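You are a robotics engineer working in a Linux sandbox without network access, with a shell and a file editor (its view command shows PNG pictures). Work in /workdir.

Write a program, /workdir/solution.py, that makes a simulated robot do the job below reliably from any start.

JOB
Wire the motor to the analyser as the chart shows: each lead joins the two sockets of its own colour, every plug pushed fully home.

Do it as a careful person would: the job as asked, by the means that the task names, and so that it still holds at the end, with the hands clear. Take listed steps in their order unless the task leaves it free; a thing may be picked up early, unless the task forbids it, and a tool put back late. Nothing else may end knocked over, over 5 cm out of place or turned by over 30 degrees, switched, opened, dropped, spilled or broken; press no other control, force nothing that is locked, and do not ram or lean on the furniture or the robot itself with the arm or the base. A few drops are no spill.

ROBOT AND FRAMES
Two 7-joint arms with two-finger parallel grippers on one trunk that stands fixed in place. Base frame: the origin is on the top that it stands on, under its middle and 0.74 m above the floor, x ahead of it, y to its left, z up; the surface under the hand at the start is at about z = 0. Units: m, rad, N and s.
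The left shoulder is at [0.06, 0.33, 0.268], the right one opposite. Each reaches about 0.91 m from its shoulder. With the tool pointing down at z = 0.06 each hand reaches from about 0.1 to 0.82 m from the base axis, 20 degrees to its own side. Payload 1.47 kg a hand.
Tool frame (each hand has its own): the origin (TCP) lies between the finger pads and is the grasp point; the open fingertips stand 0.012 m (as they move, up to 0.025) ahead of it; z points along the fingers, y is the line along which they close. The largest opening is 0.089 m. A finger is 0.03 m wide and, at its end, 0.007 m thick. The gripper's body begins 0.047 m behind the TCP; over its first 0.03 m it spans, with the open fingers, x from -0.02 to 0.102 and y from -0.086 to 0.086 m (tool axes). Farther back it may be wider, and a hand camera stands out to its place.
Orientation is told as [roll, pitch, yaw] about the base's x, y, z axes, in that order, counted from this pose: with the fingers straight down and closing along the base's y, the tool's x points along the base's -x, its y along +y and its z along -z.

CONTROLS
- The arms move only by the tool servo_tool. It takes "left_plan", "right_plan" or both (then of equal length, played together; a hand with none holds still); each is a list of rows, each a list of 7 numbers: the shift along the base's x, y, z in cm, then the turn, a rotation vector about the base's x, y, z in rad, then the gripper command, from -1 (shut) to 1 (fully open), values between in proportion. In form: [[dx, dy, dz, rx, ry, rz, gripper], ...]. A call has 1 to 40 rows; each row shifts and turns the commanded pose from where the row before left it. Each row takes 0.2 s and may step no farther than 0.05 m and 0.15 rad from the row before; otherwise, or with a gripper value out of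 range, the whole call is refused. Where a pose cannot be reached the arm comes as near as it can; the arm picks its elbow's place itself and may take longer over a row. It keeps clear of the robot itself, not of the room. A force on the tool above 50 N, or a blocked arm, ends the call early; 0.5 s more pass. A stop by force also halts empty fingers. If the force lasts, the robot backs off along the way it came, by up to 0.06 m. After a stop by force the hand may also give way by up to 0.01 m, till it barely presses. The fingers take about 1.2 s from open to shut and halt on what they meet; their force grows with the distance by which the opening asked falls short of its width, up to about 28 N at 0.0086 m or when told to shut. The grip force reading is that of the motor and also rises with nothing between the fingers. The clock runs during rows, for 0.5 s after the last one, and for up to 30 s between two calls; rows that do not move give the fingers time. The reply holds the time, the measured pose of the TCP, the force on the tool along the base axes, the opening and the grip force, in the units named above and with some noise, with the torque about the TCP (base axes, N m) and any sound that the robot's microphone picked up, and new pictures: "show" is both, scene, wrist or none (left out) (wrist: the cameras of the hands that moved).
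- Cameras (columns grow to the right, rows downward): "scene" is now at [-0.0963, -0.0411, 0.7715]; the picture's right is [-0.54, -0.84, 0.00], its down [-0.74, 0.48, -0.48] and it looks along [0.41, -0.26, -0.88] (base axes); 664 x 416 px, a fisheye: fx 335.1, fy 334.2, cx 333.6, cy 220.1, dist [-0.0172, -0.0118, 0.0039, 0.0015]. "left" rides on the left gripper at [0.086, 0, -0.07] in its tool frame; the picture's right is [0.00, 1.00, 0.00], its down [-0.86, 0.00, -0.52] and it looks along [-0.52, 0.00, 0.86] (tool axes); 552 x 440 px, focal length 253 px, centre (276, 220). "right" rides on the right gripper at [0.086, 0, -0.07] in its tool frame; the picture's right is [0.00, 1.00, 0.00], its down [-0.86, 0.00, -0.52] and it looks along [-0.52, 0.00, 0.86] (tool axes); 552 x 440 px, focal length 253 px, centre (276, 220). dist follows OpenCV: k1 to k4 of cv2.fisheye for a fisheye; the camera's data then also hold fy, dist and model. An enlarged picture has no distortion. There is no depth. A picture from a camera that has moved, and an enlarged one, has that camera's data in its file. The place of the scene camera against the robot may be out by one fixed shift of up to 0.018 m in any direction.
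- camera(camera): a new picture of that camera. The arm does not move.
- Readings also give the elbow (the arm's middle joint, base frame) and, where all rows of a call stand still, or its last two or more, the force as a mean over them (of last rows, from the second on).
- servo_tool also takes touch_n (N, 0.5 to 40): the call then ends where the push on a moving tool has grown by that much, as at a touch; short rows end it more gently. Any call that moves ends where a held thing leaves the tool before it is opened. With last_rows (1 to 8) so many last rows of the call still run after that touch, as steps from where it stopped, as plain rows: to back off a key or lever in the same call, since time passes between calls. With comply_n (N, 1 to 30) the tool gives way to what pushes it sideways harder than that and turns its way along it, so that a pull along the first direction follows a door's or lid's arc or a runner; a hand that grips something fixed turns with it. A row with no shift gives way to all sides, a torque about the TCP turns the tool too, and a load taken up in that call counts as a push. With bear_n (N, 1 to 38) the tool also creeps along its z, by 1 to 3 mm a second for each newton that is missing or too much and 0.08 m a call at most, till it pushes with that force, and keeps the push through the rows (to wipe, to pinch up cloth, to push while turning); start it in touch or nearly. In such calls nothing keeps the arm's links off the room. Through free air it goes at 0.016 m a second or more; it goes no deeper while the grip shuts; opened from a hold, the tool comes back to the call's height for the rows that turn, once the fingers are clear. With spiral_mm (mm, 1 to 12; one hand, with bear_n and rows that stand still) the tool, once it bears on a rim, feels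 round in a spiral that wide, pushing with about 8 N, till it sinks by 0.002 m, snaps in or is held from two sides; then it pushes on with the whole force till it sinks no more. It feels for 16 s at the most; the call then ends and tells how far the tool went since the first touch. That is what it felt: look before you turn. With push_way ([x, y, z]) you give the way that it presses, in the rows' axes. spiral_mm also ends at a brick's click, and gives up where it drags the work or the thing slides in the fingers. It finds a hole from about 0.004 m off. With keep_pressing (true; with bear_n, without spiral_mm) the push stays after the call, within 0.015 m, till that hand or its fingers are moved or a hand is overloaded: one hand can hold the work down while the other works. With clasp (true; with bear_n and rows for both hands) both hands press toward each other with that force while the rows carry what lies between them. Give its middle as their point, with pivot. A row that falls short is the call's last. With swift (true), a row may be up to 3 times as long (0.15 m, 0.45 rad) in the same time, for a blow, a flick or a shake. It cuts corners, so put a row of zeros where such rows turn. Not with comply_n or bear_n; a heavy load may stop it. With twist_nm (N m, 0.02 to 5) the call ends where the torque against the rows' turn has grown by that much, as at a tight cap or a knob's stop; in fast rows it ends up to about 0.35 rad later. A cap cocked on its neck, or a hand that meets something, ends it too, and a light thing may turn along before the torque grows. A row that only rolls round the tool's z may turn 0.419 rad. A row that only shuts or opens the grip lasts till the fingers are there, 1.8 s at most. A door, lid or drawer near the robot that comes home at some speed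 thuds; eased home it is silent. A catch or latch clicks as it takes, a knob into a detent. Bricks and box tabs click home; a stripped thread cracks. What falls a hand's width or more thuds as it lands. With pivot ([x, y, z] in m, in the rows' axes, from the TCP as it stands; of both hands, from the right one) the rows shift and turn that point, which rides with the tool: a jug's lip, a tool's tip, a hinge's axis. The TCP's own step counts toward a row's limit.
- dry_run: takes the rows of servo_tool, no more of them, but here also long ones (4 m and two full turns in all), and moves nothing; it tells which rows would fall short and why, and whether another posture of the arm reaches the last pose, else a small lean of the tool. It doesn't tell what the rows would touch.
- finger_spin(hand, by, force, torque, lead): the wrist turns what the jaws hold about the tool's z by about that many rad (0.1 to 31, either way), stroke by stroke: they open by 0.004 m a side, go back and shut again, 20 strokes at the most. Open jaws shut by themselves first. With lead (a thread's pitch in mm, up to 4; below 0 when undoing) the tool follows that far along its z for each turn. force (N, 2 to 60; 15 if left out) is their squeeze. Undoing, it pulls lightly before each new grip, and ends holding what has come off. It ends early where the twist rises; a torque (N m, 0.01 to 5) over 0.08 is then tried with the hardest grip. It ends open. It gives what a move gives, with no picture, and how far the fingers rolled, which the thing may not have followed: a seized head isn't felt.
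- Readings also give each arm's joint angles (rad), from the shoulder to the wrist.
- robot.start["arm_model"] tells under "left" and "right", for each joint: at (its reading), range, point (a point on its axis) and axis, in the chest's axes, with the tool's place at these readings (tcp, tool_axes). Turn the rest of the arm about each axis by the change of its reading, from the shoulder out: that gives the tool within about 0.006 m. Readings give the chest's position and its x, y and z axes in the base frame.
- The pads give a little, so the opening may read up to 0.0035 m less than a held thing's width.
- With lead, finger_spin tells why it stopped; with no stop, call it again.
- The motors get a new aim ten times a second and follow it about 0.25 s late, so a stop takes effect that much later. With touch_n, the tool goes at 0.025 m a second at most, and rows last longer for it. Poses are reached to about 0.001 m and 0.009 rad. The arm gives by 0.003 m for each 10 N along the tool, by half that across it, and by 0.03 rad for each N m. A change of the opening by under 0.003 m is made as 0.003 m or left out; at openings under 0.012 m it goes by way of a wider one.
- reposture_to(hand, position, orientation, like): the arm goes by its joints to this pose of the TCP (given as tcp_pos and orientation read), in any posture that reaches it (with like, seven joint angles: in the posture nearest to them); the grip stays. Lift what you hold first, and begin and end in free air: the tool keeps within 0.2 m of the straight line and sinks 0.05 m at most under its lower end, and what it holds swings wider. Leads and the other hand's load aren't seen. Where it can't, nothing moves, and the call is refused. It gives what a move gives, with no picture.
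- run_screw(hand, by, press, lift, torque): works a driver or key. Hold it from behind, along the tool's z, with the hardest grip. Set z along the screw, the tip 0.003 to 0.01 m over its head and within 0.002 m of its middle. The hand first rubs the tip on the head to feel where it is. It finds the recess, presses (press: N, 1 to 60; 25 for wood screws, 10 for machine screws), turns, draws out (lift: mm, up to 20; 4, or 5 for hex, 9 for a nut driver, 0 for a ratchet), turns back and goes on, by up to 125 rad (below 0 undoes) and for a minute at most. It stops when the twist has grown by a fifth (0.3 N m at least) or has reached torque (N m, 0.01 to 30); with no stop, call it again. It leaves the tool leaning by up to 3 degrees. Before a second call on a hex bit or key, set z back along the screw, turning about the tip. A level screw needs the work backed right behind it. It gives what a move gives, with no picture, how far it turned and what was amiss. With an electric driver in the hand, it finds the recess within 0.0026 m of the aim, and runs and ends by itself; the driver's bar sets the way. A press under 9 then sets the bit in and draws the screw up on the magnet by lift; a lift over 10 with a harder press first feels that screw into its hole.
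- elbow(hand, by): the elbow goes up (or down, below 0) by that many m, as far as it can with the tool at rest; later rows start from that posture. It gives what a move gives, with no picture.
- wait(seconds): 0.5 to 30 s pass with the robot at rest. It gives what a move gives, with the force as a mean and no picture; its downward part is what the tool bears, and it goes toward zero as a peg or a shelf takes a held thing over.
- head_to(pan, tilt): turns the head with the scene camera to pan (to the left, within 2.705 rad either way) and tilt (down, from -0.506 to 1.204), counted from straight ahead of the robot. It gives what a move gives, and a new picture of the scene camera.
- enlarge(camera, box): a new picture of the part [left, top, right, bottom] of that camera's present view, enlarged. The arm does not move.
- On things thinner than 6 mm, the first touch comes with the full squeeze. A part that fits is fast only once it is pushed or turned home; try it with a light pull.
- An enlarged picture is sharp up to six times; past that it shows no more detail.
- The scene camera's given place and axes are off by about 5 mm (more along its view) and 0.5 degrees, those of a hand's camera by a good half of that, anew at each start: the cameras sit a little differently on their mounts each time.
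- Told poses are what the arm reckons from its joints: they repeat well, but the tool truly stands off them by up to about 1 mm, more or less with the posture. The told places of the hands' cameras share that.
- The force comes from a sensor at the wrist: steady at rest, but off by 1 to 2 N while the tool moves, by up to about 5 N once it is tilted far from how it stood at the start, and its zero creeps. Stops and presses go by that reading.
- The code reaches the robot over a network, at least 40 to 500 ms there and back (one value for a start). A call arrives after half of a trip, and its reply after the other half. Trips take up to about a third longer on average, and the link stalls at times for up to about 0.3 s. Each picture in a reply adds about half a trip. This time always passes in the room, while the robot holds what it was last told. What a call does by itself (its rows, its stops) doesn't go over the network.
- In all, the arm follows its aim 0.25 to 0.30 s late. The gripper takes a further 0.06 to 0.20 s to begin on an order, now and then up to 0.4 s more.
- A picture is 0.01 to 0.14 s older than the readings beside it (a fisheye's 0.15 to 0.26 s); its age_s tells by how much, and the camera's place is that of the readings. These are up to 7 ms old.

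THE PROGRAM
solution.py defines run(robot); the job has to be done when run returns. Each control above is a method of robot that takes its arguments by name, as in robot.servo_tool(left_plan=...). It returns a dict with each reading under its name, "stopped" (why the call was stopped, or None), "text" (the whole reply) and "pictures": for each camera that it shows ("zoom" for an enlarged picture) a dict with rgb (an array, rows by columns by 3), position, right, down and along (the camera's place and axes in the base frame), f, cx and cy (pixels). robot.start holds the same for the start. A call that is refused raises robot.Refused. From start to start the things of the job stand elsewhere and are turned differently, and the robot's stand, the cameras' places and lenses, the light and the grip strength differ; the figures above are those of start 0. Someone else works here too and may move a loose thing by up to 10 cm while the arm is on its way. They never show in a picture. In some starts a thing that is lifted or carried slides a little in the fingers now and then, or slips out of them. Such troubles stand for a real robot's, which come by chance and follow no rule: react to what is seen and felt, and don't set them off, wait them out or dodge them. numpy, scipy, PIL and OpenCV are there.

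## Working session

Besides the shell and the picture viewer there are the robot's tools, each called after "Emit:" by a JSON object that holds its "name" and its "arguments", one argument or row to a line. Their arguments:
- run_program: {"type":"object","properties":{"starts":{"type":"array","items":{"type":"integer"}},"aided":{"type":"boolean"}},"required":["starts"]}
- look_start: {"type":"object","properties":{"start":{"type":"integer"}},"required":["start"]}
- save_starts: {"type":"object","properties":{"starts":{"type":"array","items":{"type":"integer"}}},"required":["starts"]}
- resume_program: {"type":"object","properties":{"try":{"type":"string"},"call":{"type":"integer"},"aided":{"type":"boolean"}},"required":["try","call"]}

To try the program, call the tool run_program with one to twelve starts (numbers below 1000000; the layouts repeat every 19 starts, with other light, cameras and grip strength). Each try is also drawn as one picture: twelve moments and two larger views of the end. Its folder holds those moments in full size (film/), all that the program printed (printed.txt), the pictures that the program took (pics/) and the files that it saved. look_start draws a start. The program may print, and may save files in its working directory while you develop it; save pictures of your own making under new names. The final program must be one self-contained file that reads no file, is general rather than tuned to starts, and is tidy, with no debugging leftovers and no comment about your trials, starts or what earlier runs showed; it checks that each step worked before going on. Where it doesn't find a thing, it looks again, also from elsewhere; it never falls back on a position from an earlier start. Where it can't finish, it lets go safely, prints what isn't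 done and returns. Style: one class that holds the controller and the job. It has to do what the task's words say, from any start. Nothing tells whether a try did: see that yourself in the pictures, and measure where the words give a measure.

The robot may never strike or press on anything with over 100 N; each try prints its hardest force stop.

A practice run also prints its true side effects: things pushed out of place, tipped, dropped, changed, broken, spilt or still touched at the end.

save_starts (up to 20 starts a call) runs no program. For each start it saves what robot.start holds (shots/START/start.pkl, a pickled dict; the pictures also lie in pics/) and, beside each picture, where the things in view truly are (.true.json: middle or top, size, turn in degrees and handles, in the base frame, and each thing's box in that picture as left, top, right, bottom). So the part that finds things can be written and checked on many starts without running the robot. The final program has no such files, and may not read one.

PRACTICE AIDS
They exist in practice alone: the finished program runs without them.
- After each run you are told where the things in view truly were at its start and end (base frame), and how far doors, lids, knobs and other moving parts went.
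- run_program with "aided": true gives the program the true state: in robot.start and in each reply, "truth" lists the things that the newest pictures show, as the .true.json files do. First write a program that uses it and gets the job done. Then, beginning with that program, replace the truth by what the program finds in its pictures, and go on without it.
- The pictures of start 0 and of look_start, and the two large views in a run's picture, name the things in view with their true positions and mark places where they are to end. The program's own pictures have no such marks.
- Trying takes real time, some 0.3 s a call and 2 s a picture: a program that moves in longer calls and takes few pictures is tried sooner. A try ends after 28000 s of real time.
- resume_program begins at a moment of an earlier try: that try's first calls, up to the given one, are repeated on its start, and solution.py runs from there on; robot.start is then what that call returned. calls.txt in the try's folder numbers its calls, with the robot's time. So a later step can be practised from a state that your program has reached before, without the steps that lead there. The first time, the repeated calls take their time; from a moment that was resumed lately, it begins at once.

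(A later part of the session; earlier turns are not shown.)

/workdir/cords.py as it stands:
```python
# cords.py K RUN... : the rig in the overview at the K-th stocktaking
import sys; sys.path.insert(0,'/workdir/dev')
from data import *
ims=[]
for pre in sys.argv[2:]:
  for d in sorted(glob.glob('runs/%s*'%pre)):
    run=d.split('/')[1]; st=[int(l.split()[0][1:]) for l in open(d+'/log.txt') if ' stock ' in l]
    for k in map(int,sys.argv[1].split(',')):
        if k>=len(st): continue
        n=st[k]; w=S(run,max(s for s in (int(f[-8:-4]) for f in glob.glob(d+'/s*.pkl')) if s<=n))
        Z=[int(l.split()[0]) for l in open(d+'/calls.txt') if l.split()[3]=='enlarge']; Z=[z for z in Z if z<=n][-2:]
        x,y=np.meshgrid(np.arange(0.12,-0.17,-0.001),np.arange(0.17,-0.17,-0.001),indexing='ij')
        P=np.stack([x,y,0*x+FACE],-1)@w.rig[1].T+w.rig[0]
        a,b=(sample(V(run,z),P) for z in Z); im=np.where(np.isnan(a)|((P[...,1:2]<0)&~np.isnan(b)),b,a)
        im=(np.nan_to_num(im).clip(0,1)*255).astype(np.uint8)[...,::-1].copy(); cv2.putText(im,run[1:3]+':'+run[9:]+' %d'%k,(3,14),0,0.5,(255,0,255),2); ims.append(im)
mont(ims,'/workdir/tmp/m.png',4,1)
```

```bash
cd /workdir; cat dev/parts/58_lead.py dev/parts/60_handle.py
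```

```text
    # ------------------------------------------------------------------ handling a lead

    def shut(self, hand, held, chances):
        """Shuts the fingers on a plug. The grip has so many chances of putting the plug in."""
        self.set_opening(hand, 0.0)
        self.grips[hand] = SimpleNamespace(held=held, width=self.width(hand), chances=chances)
        if self.width(hand) < 0.003:
            raise RuntimeError("the %s hand has shut on nothing" % hand)

    def let_go(self, hand):
        self.grips[hand] = None
        self.set_opening(hand, max(self.width(hand) + 0.006, 0.019))

    def carry(self, hand, *poses):
        start = self.pose(hand)
        if self.glide(hand, *poses, pace=0.02, touch=10):
            self.glide(hand, steps([self.pose(hand), start], 0.03, 0.3)[0], touch=10)
            raise RuntimeError("the %s hand or its lead is caught" % hand)

    def together(self, goals):
        """Moves hands that hold one lead to their goals by turns, so that the cord stays slack."""
        ways = {hand: steps([self.pose(hand), goal], 0.05, 0.5) for hand, goal in goals.items()}
        while any(ways.values()):
            hand = min((hand for hand in ways if ways[hand]), key=lambda hand: (
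                not self.is_free(hand, ways[hand][0]), abs(np.linalg.norm(ways[hand][0][0] - self.pose(OTHER[hand])[0]) - SPAN)))
            if np.linalg.norm(ways[hand][0][0] - self.pose(OTHER[hand])[0]) > SPAN + 0.11:
                raise RuntimeError("the hands cannot move on without straining the lead")
            self.carry(hand, ways[hand].pop(0))

    def pick_up(self, lead):
        """Takes one of a lead's loose plugs from above and lifts the lead clear."""
        if all(len(self.tries_at(lead, plug)) > 1 for plug, _ in self.loose[lead]):
            self.search_for(lead)
        for _ in range(3):
            plan = best_of(islice(self.pick_plans(lead), 6))
            if plan is None:
                self.tried += [(lead, None, plug[0]) for plug, _ in self.loose[lead]]
                raise RuntimeError("no %s plug can be reached" % lead)
            hand = plan.hand
            self.park(OTHER[hand])
            self.set_opening(hand, plan.manner[2])
            self.travel(hand, plan.start)
            view = self.zoom(hand, plan.plug[0], 0.2)
            plug = self.spot([view, plan.view], lead, plan.plug)
            if plug is None or np.linalg.norm(plug[0] - plan.plug[0]) < 0.015:
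                break
            self.loose[lead] = [(plug, view)]
        self.tried.append((lead, plan.manner, plan.plug[0]))
        tool = plug and self.top_grip(plug, plan.manner)
        if tool is None:
            raise RuntimeError("the %s plug is not free where it was seen" % lead)
        self.glide(hand, above(tool, CORD_HEIGHT), pace=0.02)
        self.glide(hand, tool, pace=0.005, touch=7)
        self.shut(hand, joined(inverse(self.pose(hand)), plug), 0)
        self.carry(hand, above(tool, CORD_HEIGHT + 0.04))

    def tip_out(self, hand):
        """Turns the held plug's cord end downward for a moment, so that a loop that is hooked over it slides off."""
        start = self.pose(hand)
        for swing in (0.4, 0.8, 1.6):
            level, tipped = ((TIPPING_PLACE * (1, SIDE[hand], 1), self.holding_axes(hand, swing, lean)) for lean in (0, -1.15))
            if self.is_free(hand, level, tipped, level, start):
                self.carry(hand, level, tipped)
                self.now = self.robot.wait(seconds=3)
                self.carry(hand, level, start)
                return

    def present(self, holder, lead):
        """Hangs a held lead so that the other hand can take its free plug. Gives that plug and the holder's swing."""
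        hand = OTHER[holder]
        turn, side = FIRST_SWINGS[self.setbacks[lead] % len(FIRST_SWINGS)]
        holding = self.holding_pose(holder, turn)
        if np.linalg.norm(self.pose(holder)[0] - holding[0]) > 0.01:
            self.park(hand)
            if self.pose(holder)[0][2] < LIFTED - 0.01:
                self.carry(holder, self.lifted(holder, self.pose(holder)))
            self.get_ready(holder, lead if self.grips[holder].chances > 0 else None, [holding, self.giving_pose(holder)])
        self.dangling = [box(*HANGING_BOX, CATCH_PLACE)]
        for last in (False, False, True):
            plug = self.hanging_plug(hand, lead, SIDE[hand] * side)
            if plug is None:
                self.park(hand)
                self.tip_out(holder)
                raise RuntimeError("the %s plug is not seen hanging at the catching place" % lead)
            swings, costs = facings(hand, lead, plug)
            turns = np.clip(turn + beyond(swings, CATCH_SWINGS), *self.turning_range(holder, turn))
            goal = turns[(costs + awkwardness(swings + turn - turns) + 0.2 * np.abs(turns - turn)).argmin()]
            if last or abs(goal - turn) < 0.25:
                return plug, turn
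            self.park(hand)
            self.carry(holder, *self.turning(holder, turn, goal))
            turn = goal

    def between_fingers(self, hand, lead, plug):
        """The pose of a hanging plug as seen from close by, and the share of its outline that shows."""
        view, found = self.zoom(hand, plug[0] + 0.01 * UP, 0.1), []
        for roll in (0, 0.3, -0.3) if lead == "black" else (0,):
            start = plug[0], plug[1] @ about(2, roll)
            x, (share,) = fit(lambda x: [(view, plug_parts(lead), nudged(start, x))],
                              [0.006, 0.006, 0.002, 0.1, 0.1, 0.08], ROUGH[2:])
            found.append((nudged(start, x), share - 0.15 * abs(roll)))
        return max(found, key=lambda find: find[1])

    def close_in(self, hand, lead, plug, tool):
        """Sets the open fingers round a hanging plug, and gives its pose in the tool's axes.

        If the hand has pushed the cord, it is laid flatter.
        """
        self.opening[hand] = 0.045
        middle = plug[0] - 0.016 * plug[1][:, 2]
        for flatter in (0, 0.2, 0.2):
            tool = pitched(tool, -flatter, middle)
            self.glide(hand, tool, pace=0.005)
            self.now = self.robot.wait(seconds=2)
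            seen, share = self.between_fingers(hand, lead, plug)
            pushed = np.linalg.norm(np.cross(seen[0] - plug[0], plug[1][:, 2])) > 0.0045
            if share > 0.18 and not pushed:
                break
        if lead == "black" and share > 0.3 and np.linalg.norm(twist_between(tool, seen)) > 0.12:
            tool = swivelled(tool, twist_between(tool, seen), middle)
            self.glide(hand, tool, pace=0.005)
        if not (pushed and share > 0.3):
            seen = plug
        self.opening[hand] = 0.03
        self.glide(hand, (tool[0] + seen[0] - plug[0], tool[1]), pace=0.003)
        return joined(inverse(self.pose(hand)), seen)

    def catch(self, holder, lead):
        """Takes the free plug of a held lead with the other hand, in the grip for putting it in."""
        hand = OTHER[holder]
        self.set_opening(hand, FULL_WIDTH)
        plug, turn = self.present(holder, lead)
        self.dangling = [box(*HANGING_BOX, plug[0])]
        swings, costs = facings(hand, lead, plug)
        swings = swings[np.argsort(costs + np.abs(swings - np.mean(CATCH_SWINGS)))]
        swings = [*swings[:5], np.clip(swings[0], 0.85, 1.7)]
        easy = catching_way((CATCH_PLACE, pin_down(SIDE[hand] * 1.3)))[1]
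        before, tool, _ = self.get_ready(hand, lead, *([*catching_way(faced(plug, SIDE[hand] * swing), most), easy]
                                                       for swing in swings for most in (0.5, 0.25, 0.1)))
        self.glide(hand, before, tool, pace=0.01)
        p, R = self.close_in(hand, lead, plug, tool)
        self.shut(hand, (p * (1, 0, 1), about(1, pitch_of(R))), 2)
        self.carry(hand, easy)
        if abs(self.width(hand) - (0.017 if lead == "black" else 0.013)) > 0.0013:
            self.let_go(hand)
            self.set_opening(hand, FULL_WIDTH)
            self.shift(hand, (0, 0.1 * SIDE[hand], 0))
            raise RuntimeError("the fingers have not shut squarely on the hanging %s plug" % lead)
        self.carry(holder, *self.turning(holder, turn, 0, dip=0))
        if not -0.35 < pitch_of(R) - SLANT < 0.16:
            self.grips[hand].chances = self.grips[holder].chances = 0
            raise RuntimeError("the %s plug is caught askew" % lead)

    def hand_over(self, hand):
        """Leaves the lead to the other hand, lowering the plug that is let go to near where it will hang."""
        if not self.attempt(self.together, {hand: self.giving_pose(hand), OTHER[hand]: self.holding_pose(OTHER[hand])}):
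            hand = min(HANDS, key=lambda hand: self.pose(hand)[0][2])
        self.let_go(hand)
        self.set_opening(hand, FULL_WIDTH)
        self.shift(hand, (0, 0.06 * SIDE[hand], 0))

    def put_down(self, hand):
        """Lays a held plug on the table beside the rig."""
        if self.grips[OTHER[hand]]:
            self.hand_over(hand)
        else:
            place = self.rig[0] + self.rig[1] @ (ROW, 0.24 * SIDE[hand], 0), self.pose(hand)[1]
            self.carry(hand, above(place, self.pose(hand)[0][2]))
            self.glide(hand, above(place, 0.06), pace=0.01, touch=6)

    # ------------------------------------------------------------------ putting a plug in

    def look_in_hand(self, hand, lead, grip, view, first=False):
        """Measures anew how far the held plug has slid and swung between the pads. Tells whether it is seen.

        After the first look, the ring of its socket shows behind a round plug, so only its edges are followed.
        """
        tool, (p, R) = self.pose(hand), grip.held
        slide, clear = seen_slide(view, lead, joined(tool, grip.held)) if first or lead == "black" else (0, 0)
        pivot = p + (slide * (clear > 0.2) - 0.018) * R[:, 2]

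        def held(x):
            axes = about(1, x[3]) @ R
            return pivot + R @ x[:3] + 0.018 * axes[:, 2], axes

        x, shares = fit(lambda x: [(view, parts, joined(tool, held(x))) for parts in telling_parts(lead)],
                        [0.0005, 0.0015, 0.001 if clear > 0.2 else 0.003, 0.12], NEAR)
        grip.held = held(x)
        return clear + sum(shares) > 0.4

    def look_at_socket(self, hand, grip, socket, rig, first=False):
        """Sees the held plug and its socket in one picture. Gives the rig's pose and the line of sight."""
        view = self.zoom(hand, self.socket_pose(socket, rig)[0] + 0.02 * UP, 0.12)
        if not self.look_in_hand(hand, socket[0], grip, view, first) and first:
            raise RuntimeError("the %s plug is not seen in the fingers" % socket[0])
        rim, hole = socket_marks(self.sockets[socket], socket[0] == "black")
        rig, share = self.fit_rig([view], rig, ROUGH if first else NEAR)
        x, shares = fit(lambda x: [(view, [mark], nudged(rig, np.r_[x, 0, 0, 0])) for mark in (rim, hole)],
                        [0.0015, 0.0015, 0.001], NEAR[1:])
        if share < 0.3 and sum(shares) < 0.3:
            raise RuntimeError("the %s socket of the %s is not seen" % socket)
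        rig = nudged(rig, np.r_[x, 0, 0, 0])
        return rig, self.socket_pose(socket, rig)[0] - view["position"]

    def peck(self, hand, tool, depth):
        """Lifts the pin, brings the tool over a pose and pushes down till it bears. Gives the force in free air."""
        self.glide(hand, above(self.pose(hand), tool[0][2] + 0.003), raised(tool, 0.003), pace=0.003)
        for _ in range(3):
            miss = (tool[0] - self.pose(hand)[0]) * (1, 1, 0)
            if np.linalg.norm(miss) > 0.0003:
                self.shift(hand, miss)
        self.play(hand, [STILL] * 2)
        idle = self.force(hand)
        self.shift(hand, -(depth + 0.003) * UP, pace=0.0007, touch=5)
        self.press(hand, idle, 6)
        return idle

    def enter(self, hand, grip, socket, seat):
        """Stands the pin on the face beside its hole, sees the way from there, and feels for the hole.

        A pin that sticks at the hole's mouth is rocked about its tip. Gives the force in free air.
        """
        lead, rig, self.snapped = socket[0], self.rig, False
        place = joined(inverse(rig), seat)

        def tool_at(gap, across=0.0):
            return joined(joined(rig, (place[0] + (across, 0, PIN[lead] + gap), place[1])), inverse(grip.held))

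        def tip(tool=None):
            p, R = joined(tool or self.pose(hand), grip.held)
            return p + PIN[lead] * R[:, 2]

        if self.glide(hand, tool_at(0.016), pace=0.005, touch=8):
            raise RuntimeError("something lies over the %s socket of the %s" % socket)
        rig, _ = self.look_at_socket(hand, grip, socket, rig, first=True)
        self.glide(hand, tool_at(0.012, -0.01), pace=0.003)
        for across in DITHER:
            self.peck(hand, tool_at(0.002, -0.01), 0.004)
            rig, sight = self.look_at_socket(hand, grip, socket, rig)
            hole, face = self.socket_pose(socket, rig)[0], tip()[2]
            if abs(face - FACE) > 0.0045:
                raise RuntimeError("the pin does not meet the rig's face")
            mouth = hole + sight * (face - hole[2]) / sight[2] + across * rig[1][:, 0]
            p, R = tool_at(0)
            idle = self.peck(hand, (p + mouth - tip((p, R)), R), PIN[lead] - 0.003)
            if face - tip()[2] > 0.0008:
                self.press(hand, idle, 13)
            for rock in (0.11, -0.22):
                if 0.0012 < face - tip()[2] < 0.003 and not self.snapped:
                    self.glide(hand, pitched(self.pose(hand), rock, mouth), pace=0.003)
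                    self.press(hand, idle, 13)
            if face - tip()[2] > 0.0025:
                self.look_in_hand(hand, lead, grip, self.zoom(hand, hole + 0.02 * UP, 0.12))
                if self.snapped or face - tip()[2] > 0.002:
                    return idle
        raise RuntimeError("the %s plug does not find its socket" % lead)

    def press(self, hand, idle, most):
        """Pushes down, giving way sideways, till a plug snaps in or the push reaches `most`; then eases off."""
        for _ in range(20):
            load = self.force(hand) - idle
            if self.snapped or load[2] > most:
                break
            self.play(hand, [np.r_[np.clip(load[:2] / SIDE_STIFFNESS, -0.0005, 0.0005), -0.0012, 0, 0, 0], STILL, STILL])
        self.play(hand, [np.r_[0, 0, max(self.force(hand)[2] - idle[2], 0) / STIFFNESS, 0, 0, 0], STILL, STILL])

    def push_home(self, hand, grip, socket, seat, idle):
        """Pushes the entered plug till it snaps in. If it sticks, it is left to right itself and gripped again."""
        self.press(hand, idle, 18)
        for gap in (0.009, 0.007):
            if not self.snapped:
                p, R = raised(joined(seat, inverse(good_hold())), gap)
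                self.set_opening(hand, grip.width + 0.005)
                self.glide(hand, (p + R[:, 1] * (R[:, 1] @ (self.pose(hand)[0] - p)), R), pace=0.004, touch=8)
                self.set_opening(hand, 0.0)
                if abs(self.width(hand) - grip.width) > 0.002:
                    self.let_go(hand)
                    break
                self.press(hand, idle, 30)
        if not self.snapped:
            grip.chances = 0
            raise RuntimeError("the %s plug does not go home" % socket[0])

    def lay_forward(self, hand, lead):
        """Lifts a lead whose other end is in over the row, and lets its slack down in front of the rig."""
        p, R = joined(self.seats(hand, (lead, BLOCK[hand]))[0], inverse(self.grips[hand].held))
        apart = self.sockets[lead, "motor"] - self.sockets[lead, "analyser"]
        for reach in (0.1, 0.07, 0.04):
            front = p - reach * self.rig[1][:, 0], R
            way = [raised((p, R), np.sqrt(STRETCH ** 2 - apart ** 2)),
                   raised(front, np.sqrt(STRETCH ** 2 - apart ** 2 - reach ** 2)), above(front, WAITING - 0.03)]
            if self.finger_room(raised(way[-1], -0.025), 0.02, self.room) > 0.01 and self.is_free(hand, *way):
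                self.carry(hand, *way)
                return

    def insert(self, hand, lead):
        """Brings a hand's plug to its socket and puts it in, while the other hand waits with the other end."""
        grip, socket, other = self.grips[hand], (lead, BLOCK[hand]), OTHER[hand]
        grip.chances -= 1
        if not self.grips[other]:
            self.lay_forward(hand, lead)
        plans = list(self.ways_in(hand, self.joints(hand)[None], self.pose(hand), grip.held, socket))
        if not plans:
            raise RuntimeError("the fingers have no room at the %s socket of the %s" % socket)
        plan = best_of(plans) or max(plans, key=lambda plan: plan.room)
        if self.grips[other]:
            waiting = self.waiting_pose(other, socket)
            self.together({hand: plan.way[0], other: above(waiting, plan.way[0][0][2])})
            self.carry(other, waiting)
        self.carry(hand, *plan.way)
        self.push_home(hand, grip, socket, plan.seat, self.enter(hand, grip, socket, plan.seat))
        self.plugged.append(socket)
        self.let_go(hand)
        self.withdraw(hand)
        self.park(hand)

    def unplug(self, hand, lead):
        """Draws a plug out of its socket, so that the lead's other end can be taken anew."""
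        socket, other = (lead, BLOCK[hand]), OTHER[hand]
        if self.grips[other]:
            self.carry(other, self.waiting_pose(other, socket))
        self.plugged.remove(socket)
        try:
            tool = joined(self.seats(hand, socket)[0], inverse(good_hold()))
            over, entry, top = self.lane(tool)
            self.set_opening(hand, 0.026 if lead == "black" else 0.021)
            self.get_ready(hand, lead, [top])
            self.carry(hand, entry, over)
            self.glide(hand, raised(tool, 0.001), pace=0.003, touch=8)
            self.shut(hand, good_hold(), 2)
        except self.troubles:
            self.plugged += [socket] * (self.grips[hand] is None)
            raise
        self.glide(hand, over, pace=0.002)
        self.carry(hand, entry, top)

    def withdraw(self, hand):
        """Takes a hand back up to free air, by another way if it meets something on the first."""
        tool = self.pose(hand)
        if tool[0][2] < WAITING - 0.01:
            ways = [self.lane(tool)] * bool(tool[1][2, 0] < -0.3) + [[above(tool, CORD_HEIGHT + 0.04)]]
            ways.sort(key=lambda way: -min(self.trace(hand, self.joints(hand), [tool, *way])[1][0], -0.004))
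            if self.glide(hand, *ways[0], pace=0.02, touch=8):
                self.glide(hand, raised(tool, 0.025), pace=0.01, touch=15)
                self.glide(hand, ways[-1][-1], pace=0.01, touch=20)
```

```bash
cd /workdir; cat dev/parts/70_job.py dev/devrun.py; cat l.sh lg.sh build.sh fk.sh
```

```text
    # ------------------------------------------------------------------ the job

    def take_stock(self):
        """Checks the rig's place and finds the loose plugs in an overview."""
        views = self.overview()
        rig, share = self.fit_rig(views, self.rig)
        if share < 0.3:
            rig, share = self.fit_rig(views, self.find_rig(self.see("scene")), ROUGH)
        if np.linalg.norm(rig[0] - self.rig[0]) > 0.003:
            self.rig = rig[0] * (1, 1, 0), about(2, heading(rig[1][:, 0]))
        for lead in LEADS:
            found = [(share, pose, view) for view in views if self.open_sockets(lead)
                     for share, pose in self.loose_plugs([view], lead, np.array([0.25, 0, 0]), (0.32, 0.52))]
            self.loose[lead] = [f[1:] for f in distinct(sorted(found, key=lambda f: -f[0]), lambda f: f[1])[:2]]

    def next_lead(self):
        """The lead to go on with: one that lies on top. Setbacks put it off."""
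        waiting = [lead for lead in LEADS if self.open_sockets(lead) and self.setbacks[lead] < MOST_SETBACKS]
        return min(waiting, default=None, key=lambda lead: self.setbacks[lead] // 3 + 1.1 * self.is_covered(lead))

    def advance(self, lead):
        """Takes the step that the state of a lead calls for."""
        holding = sorted((hand for hand in HANDS if self.grips[hand]), key=lambda hand: self.pose(hand)[0][2])
        unfit = [hand for hand in holding if self.grips[hand].chances <= 0]
        served = [hand for hand in HANDS if (lead, BLOCK[hand]) in self.plugged]
        if served and (unfit or not holding):
            self.unplug(served[0], lead)
        elif not holding:
            self.pick_up(lead)
        elif len(holding) == 1 and not served:
            self.catch(holding[0], lead)
        elif unfit:
            self.hand_over(unfit[-1])
        else:
            self.insert(holding[0], lead)

    def check_hands(self):
        """Notes plugs that have slipped in the fingers or out of them, and brings low hands back up."""
        self.dangling = []
        for hand, grip in self.grips.items():
            if grip and self.width(hand) < 0.003:
                self.attempt(self.let_go, hand)
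            elif grip and abs(self.width(hand) - grip.width) > 0.002:
                grip.chances = 0
            self.attempt(self.withdraw, hand)

    def wire(self, lead):
        """Goes on with a lead till it is in, is in neither hand, or has had too many setbacks."""
        while self.open_sockets(lead) and self.setbacks[lead] < MOST_SETBACKS:
            self.setbacks[lead] += not self.attempt(self.advance, lead)
            self.check_hands()
            if not any(self.grips.values()):
                return
        for hand in HANDS:
            if self.grips[hand]:
                self.attempt(self.put_down, hand)
                self.attempt(self.let_go, hand)
                self.attempt(self.withdraw, hand)

    def attempt(self, step, *arguments):
        """Runs a step and tells whether it worked."""
        try:
            step(*arguments)
        except self.troubles as trouble:
            print("setback:", trouble)
            return False
        return True

    def run(self):
        if any(self.attempt(self.survey) for _ in range(3)):
            while any(self.attempt(self.take_stock) for _ in range(3)) and self.next_lead():
                self.wire(self.next_lead())
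        for hand in HANDS:
            self.attempt(self.park, hand)
        for lead in LEADS:
            for socket in self.open_sockets(lead):
                print("not done: the %s plug in the %s" % socket)


def run(robot):
    Wiring(robot).run()
"Wraps the job with logging; never part of the final program."
import sys,pickle,time,os,glob,traceback,json
import job
from job import *
np.set_printoptions(precision=4,suppress=True,linewidth=200)
LOG=[]
def print(*a,**k):
    import builtins
    if not LOG: LOG.append(open('log.txt','w'))
    builtins.print(*a,file=LOG[0],flush=True)
job.print=lambda *a:None
class Proxy:
    def __init__(s,r,n=0): s.r=r; s.n=n; s.start=r.start; s.Refused=r.Refused; s.truth=None; s.last=r.start
    def __getattr__(s,k):
        f=getattr(s.r,k)
        def g(**a):
            try: o=f(**a)
            except s.Refused as e:
                print('   #%d refused %s %s'%(s.n,k,e),{k:(np.round(v,3).tolist() if k!='hand' else v) for k,v in a.items() if 'plan' not in k},[s.last[h+'_joint angles'] for h in HANDS]); raise
            s.n+=1
            if 'left_joint angles' in o:
                s.last=o; open('joints.txt','a').write('%d %s %s\n'%(s.n,k,json.dumps([o[h+x] for h in HANDS for x in ('_joint angles','_tcp_pos','_ft_force','_width')])))
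            if o.get('truth'): s.truth=o['truth']
            if o.get('stopped') and 'as much as' not in o['stopped']: print('   #%d stop: %s'%(s.n,o['stopped'][:110]))
            h=[l for l in o['text'].split('\n') if 'heard' in l]
            if h: print('   #%d %s'%(s.n,h))
            return o
        return g
def ps(pose):
    p,R=pose; return '[%.4f %.4f %.4f] h%.0f t%.1f r%.0f'%(*p,np.degrees(heading(R[:,2])),np.degrees(-np.arcsin(R[2,2])),np.degrees(heading(plug_axes(R[:,2]).T@R[:,0])))
def hs(h): return '[%.1f %.1f %.1f] b%.1f'%(*(h[0]@h[1]*1000),np.degrees(np.arctan2(h[1][0,2],h[1][2,2])))
class Dev(Wiring):
    def say(s,*a): print('#%d t%.0f'%(s.robot.n,s.now['t']),*a,flush=True)
    def true(s,lead,pose):
        T=[t for t in (s.robot.truth or []) if 'plug' in t['name'] and t['name'].startswith(lead.replace('black','sensor'))]
        if not T: return ''
        c=pose[0]-pose[1][:,2]*(0.0125 if lead=='black' else 0.01); t=min(T,key=lambda t:np.linalg.norm(c-t['centre']))
        return '| err %s true yaw%.0f tilt%.0f'%(((c-t['centre'])*1000).round(1),t['yaw']+90,90-t['tilt'])
    def as_view(s,camera,picture):
        v=super().as_view(camera,picture); v['n']=getattr(s.robot,'n',0)
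        pickle.dump(dict({k:x for k,x in v.items() if k not in('image','rgb')},truth=s.robot.truth),open('v%04d.pkl'%v['n'],'wb')); return v
    def dump(s,tag):
        st={k:v for k,v in s.__dict__.items() if k not in('robot','now','last_view','troubles','shs')}
        st['loose']={k:[(p,dict(v,image=None,rgb=None)) for p,v in L] for k,L in s.loose.items()}
        st['last_view']={k:dict(v,image=np.zeros(v['image'].shape,np.uint8),rgb=None) for k,v in s.last_view.items()}
        pickle.dump((st,{k:v for k,v in s.now.items() if k!='pictures'}),open('s%04d.pkl'%s.robot.n,'wb')); s.say('==',tag)
    def calibrate(s,h): super().calibrate(h); s.say('cal',h,s.mount_error[h],s.rig[0])
    def attempt(s,step,*a):
        def f(*a):
            try: step(*a)
            except s.troubles as e:
                s.say('FAIL',type(e).__name__[:3],e,[f.name+':%d'%f.lineno for f in traceback.extract_tb(e.__traceback__) if 'job.py' in f.filename]); s.see('scene'); raise
        return super().attempt(f,*a)
    def take_stock(s,*a):
        s.now=s.robot.wait(seconds=0.5); s.dump('')
        t=time.process_time(); r=super().take_stock(*a); s.say('stock',' '.join('%s%d%s'%(k[:3],len(v),'c'*bool(len(v)==2 and s.is_covered(k))) for k,v in s.loose.items()),'%.1fs'%(time.process_time()-t))
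        if s.plugged:
            for y in (0.08,-0.08): s.zoom('scene',s.rig[0]+s.rig[1]@(ROW,y,FACE+0.02),0.15)
        if s.robot.n>=LIMIT[0] or len(s.plugged)>=LIMIT[1]: raise KeyboardInterrupt
    def advance(s,lead):
        if sum(s.setbacks.values())>LIMIT[2]: raise KeyboardInterrupt
        s.now=s.robot.wait(seconds=0.5); s.dump(lead); s.see('scene'); super().advance(lead)
    def pick_up(s,lead): super().pick_up(lead); s.say('PICKED',lead,np.round(s.tried[-1][1],2),[(h,g.width) for h,g in s.grips.items() if g])
    def catch(s,holder,lead):
        super().catch(holder,lead); h=OTHER[holder]; g=s.grips[h]; s.zoom(h,s.pose(h)[0]-0.02*UP,0.12); s.say('CAUGHT',h,'w%.4f'%g.width,hs(g.held),s.true(lead,joined(s.pose(h),g.held)))
    def tip_out(s,hand): super().tip_out(hand); s.say('TIPPED',hand,s.pose(hand)[1][:,2]); s.see('scene')
    def turning(s,h,a,b,**k):
        if sys._getframe(1).f_code.co_name=='present': s.say('turning %.2f -> %.2f'%(a,b))
        return super().turning(h,a,b,**k)
    def close_in(s,hand,lead,plug,tool):
        r=super().close_in(hand,lead,plug,tool); P=joined(s.pose(hand),r); s.say('close',((P[0]-plug[0])*1000).round(1),np.round(SH[-1],2),'flat%.2f'%np.linalg.norm(turn_between(tool[1],s.pose(hand)[1])),s.true(lead,P)); return r
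    def swing_elbow(s,h,*a): q=s.joints(h); super().swing_elbow(h,*a); s.say('SWUNG',h,q.round(2),s.joints(h).round(2))
    def hand_over(s,hand): super().hand_over(hand); s.say('HANDED',hand)
    def unplug(s,hand,lead): super().unplug(hand,lead); s.say('UNPLUGGED',hand)
    def hanging_plug(s,hand,lead,swing):
        r=super().hanging_plug(hand,lead,swing)
        if r is None: s.say('hanging NONE',np.round(max(s.shs,key=sum,default=[]),2)); return
        s.say('hanging',((r[0]-CATCH_PLACE)*1000).round(),'tilt%.0f'%np.degrees(np.arccos(-r[1][2,2])),'to%.0f'%np.degrees(heading(r[1][:,2])),'x%.0f'%(np.degrees(heading(r[1][:,0]))%180),np.round(max(s.shs,key=sum),2),s.true(lead,r)); return r
    shs=[]
    def guesses(s,*a): s.shs=[]; return super().guesses(*a)
    def measure(s,*a,**k): r=super().measure(*a,**k); s.sh=np.round(r[1],2); s.shs=s.shs+[r[1]]; return r
    def spot(s,views,lead,*a): r=super().spot(views,lead,*a); s.say('spot',r and ps(r),s.sh,r and s.true(lead,r)); return r
    def glide(s,hand,*poses,**o):
        try: return super().glide(hand,*poses,**o)
        except RuntimeError as e:
            if 'not free' in str(e):
                import data; s.say('  blocked',data.whyway(s,hand,s.joints(hand),[s.pose(hand),*poses]),s.joints(hand).round(2))
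            raise
    def look_at_socket(s,hand,grip,socket,rig,**a):
        r=super().look_at_socket(hand,grip,socket,rig,**a); P=joined(s.pose(hand),grip.held); tip=P[0]+PIN[socket[0]]*P[1][:,2]
        hole=s.socket_pose(socket,r[0])[0]; way=hole+r[1]*(tip-hole)[2]/r[1][2]-tip
        s.say('look',hs(grip.held),s.true(socket[0],P)[1:],'z%.1f'%((tip[2]-FACE)*1000),'way',(way@r[0][1]*1000)[:2].round(1),'blind',((s.socket_pose(socket)[0]-tip)@r[0][1]*1000)[:2].round(1),np.round(SH[-3]+SH[-2]+SH[-1],2)); return r
    def press(s,hand,idle,most):
        s.plog=[]; r=super().press(hand,idle,most); z0=s.plog[0][0]
        if most>6: s.say('  press',most,s.snapped,'z0 %.1f'%z0,' '.join('%.1f:%.0f,%.0f,%.0f'%(z-z0,*(f-idle)) for z,f in s.plog)); s.plog=None; return r
    def peck(s,hand,place,depth):
        r=super().peck(hand,place,depth); s.say('peck',((s.pose(hand)[0]-place[0])*1000).round(1)); return r
    plog=None
    def play(s,hand,rows,**o):
        r=super().play(hand,rows,**o)
        if s.plog is not None: s.plog.append((s.pose(hand)[0][2]*1000,s.force(hand)))
        if r and o.get('touch_n',0) not in (0,5): s.say('  touch',o['touch_n'],s.pose(hand)[0],s.force(hand))
        return r
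    def let_go(s,hand):
        super().let_go(hand)
        if sys._getframe(1).f_code.co_name=='insert': s.zoom(hand,s.socket_pose(s.plugged[-1])[0]+0.02*UP,0.12)
    def withdraw(s,hand):
        super().withdraw(hand)
        if sys._getframe(1).f_code.co_name=='insert': s.zoom(hand,s.rig[0]+s.rig[1]@(ROW,0.08*SIDE[hand],FACE+0.015),0.2)
    def push_home(s,hand,grip,socket,seat,idle):
        super().push_home(hand,grip,socket,seat,idle); s.zoom(hand,seat[0]+0.02*UP,0.12); s.say('IN',socket,s.true(socket[0],seat))
SH=[]
_fit=job.fit
def fit2(*a,**k): r=_fit(*a,**k); SH.append([float(x) for x in r[1]]); del SH[:-3]; return r
job.fit=fit2
LIMIT=[10**6,9,6]
def go(robot,resume=None,plugs=9,setbacks=5,lead=None):
    LIMIT[1:]=plugs,setbacks
    try:
        if resume:
            w=load(robot,*resume); w.now=robot.start; w.setbacks=dict.fromkeys(LEADS,0); w.survey=lambda:None
            w.dump=lambda tag,d=w.dump:(w.__dict__.pop('survey',0),w.__dict__.pop('dump',0),d(tag))
            if lead: w.wire(lead); w.survey=lambda:None; w.dump=lambda tag,d=w.dump:(w.__dict__.pop('survey',0),w.__dict__.pop('dump',0),d(tag))
        else: w=Dev(Proxy(robot))
        w.run()
    except KeyboardInterrupt:
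        pass
    w.say('end',len(w.plugged),w.setbacks)
def load(robot,run,n):
    f=max(f for f in glob.glob('/workdir/runs/%s*/s*.pkl'%run) if int(f[-8:-4])<=n)
    st,now=pickle.load(open(f,'rb'))
    w=Dev.__new__(Dev); w.__dict__.update(st); w.robot=Proxy(robot,n); w.now=robot.start; w.troubles=(RuntimeError,ValueError,cv2.error,robot.Refused)
    for h in HANDS:
        if w.width(h)<0.018: w.opening[h]=0.0
    return w
def side_cam(w,hand,target,dirs,dist=0.42):
    for d in dirs:
        a=unit(d); r=unit(np.cross(a,UP)); c,s=np.cos(0.5435),np.sin(0.5435)
        R=np.column_stack([r,np.cross(a,r),a])@np.array([[0,1,0],[-c,0,-s],[-s,0,c]])
        if w.go_to(hand,target-dist*a-R@CAMERA_PLACE,R): return True
LEAD=[None]
def which(robot):
    "finds the run and call that a resumed robot stands at"
    q=np.r_[robot.start['left_joint angles'],robot.start['right_joint angles']]; best=[]
    for f in sorted(glob.glob('/workdir/runs/*/log.txt'))[-40:]:
        for l in open(f):
            a=l.split()
            if len(a)>2 and a[2]=='==' and abs(float(a[1][1:])-robot.start['t'])<3:
                now=pickle.load(open(f[:-7]+'s%04d.pkl'%int(a[0][1:]),'rb'))[1]
                best.append((np.abs(q-np.r_[now['left_joint angles'],now['right_joint angles']]).max()+0.01*abs(now['t']-robot.start['t']),f.split('/')[-2],int(a[0][1:]),(a[3:] or [None])[0]))
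    _,run,n,LEAD[0]=min(best,key=lambda b:b[0]); print('resuming',run,n); return run,n
#!/bin/sh
for d in runs/$1*; do echo $d; ./lg.sh $(basename $d) "${2:-FAIL|IN |end|stop|blocked|CAUGHT|UNPL|hanging|refus|pop|PICK|touch|TIPP|turning|close}" ${3:-150}; done
#!/bin/sh
# lg.sh RUN [pattern] [width] [from] [to]
d=$(ls -d runs/$1 runs/$1* 2>/dev/null | head -1); f=$d/log.txt; [ -f $f ] || f=$d/printed.txt
awk -v a=${4:-0} -v b=${5:-99999} '{n=$1; sub("#","",n)} n+0>=a && n+0<=b' $f | grep -E "${2:-FAIL|IN |end|stop|plan}" | sed -E "s/  +/ /g; s/true //; s/0\.([0-9]{3})[0-9]/.\1/g; s/ t[0-9]+ / /; s/'//g; s/, None, \)/)/; s/FAIL Run/FAIL/; s/:[0-9]+(,|\])/\1/g" | cut -c1-${3:-150}
#!/bin/sh
cat /workdir/dev/parts/*.py > /workdir/dev/job.py
#!/bin/sh
(timeout 250 python3 dev/fake.py $1 $2 0 1 2 3 4 5 6 7 8 9 > tmp/f1.txt 2>&1 &  timeout 250 python3 dev/fake.py $1 $2 10 11 12 13 14 15 16 17 18 > tmp/f2.txt 2>&1; wait); cat tmp/f1.txt tmp/f2.txt | grep -v put_down
```

```bash
cd /workdir; ./l.sh 055 "FAIL|end|stop|blocked|UNPL|refus|pop|touch|TIPP|NONE|SWUNG" 200; python3 cords.py 1,2,3 055
```

```text
runs/055_start65
#383 FAIL the yellow plug is caught askew [advance, catch]
#1028 end 8 {black: 0, yellow: 1, blue: 0, orange: 0}
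runs/055_start69
 #257 refused reposture_to it found no way there; nothing moved {hand: left, position: [0.174, 0.258, 0.03], orientation: [-0.004, 0.351, 0.176], like: [2.482, 1.218, -1.786, 3.046, 1.197, 1.568, 2.77
 #258 refused reposture_to it found no way there; nothing moved {hand: left, position: [0.174, 0.258, 0.03], orientation: [-0.004, 0.351, 0.176], like: [2.482, 1.218, -1.786, 3.046, 1.197, 1.568, 2.77
 #259 refused reposture_to it found no way there; nothing moved {hand: left, position: [0.174, 0.258, 0.03], orientation: [-0.004, 0.351, 0.176], like: [2.482, 1.218, -1.786, 3.046, 1.197, 1.568, 2.77
#259 FAIL Ref it found no way there; nothing moved [advance, pick_up, carry, glide, swing_elbow, reposture, reposture, reposture]
#262 SWUNG left [ 2.39 1.46 -2.26 2.89 0.75 1.94 2.73] [ 2.43 1.41 -2.28 2.9 0.73 1.9 2.78]
#851 end 8 {black: 0, yellow: 1, blue: 0, orange: 0}
runs/055_start71
#378 FAIL the pin does not meet the rigs face [advance, insert, enter]
#663 FAIL no free way for the arm [advance, pick_up, travel]
#672 FAIL no free way for the arm [advance, pick_up, travel]
#681 FAIL no free way for the arm [advance, pick_up, travel]
#690 FAIL no free way for the arm [advance, pick_up, travel]
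#699 FAIL no free way for the arm [advance, pick_up, travel]
#708 FAIL no free way for the arm [advance, pick_up, travel]
#717 FAIL no free way for the arm [advance, pick_up, travel]
#726 FAIL no free way for the arm [advance, pick_up, travel]
#732 end 6 {black: 0, yellow: 1, blue: 0, orange: 8}
runs/055_start72
 #236 refused reposture_to it found no way there; nothing moved {hand: right, position: [-0.101, -0.215, 0.683], orientation: [-1.436, 0.613, 1.888], like: [0.658, -1.336, 0.685, 1.519, -0.399, 1.795,
 #237 refused reposture_to it found no way there; nothing moved {hand: right, position: [-0.101, -0.215, 0.683], orientation: [-1.436, 0.613, 1.888], like: [0.658, -1.336, 0.685, 1.519, -0.399, 1.795,
 #238 refused reposture_to it found no way there; nothing moved {hand: right, position: [-0.101, -0.215, 0.683], orientation: [-1.436, 0.613, 1.888], like: [0.658, -1.336, 0.685, 1.519, -0.399, 1.795,
#238 FAIL Ref it found no way there; nothing moved [advance, pick_up, travel, reposture, reposture, reposture]
#890 end 8 {black: 0, yellow: 0, blue: 1, orange: 0}
```

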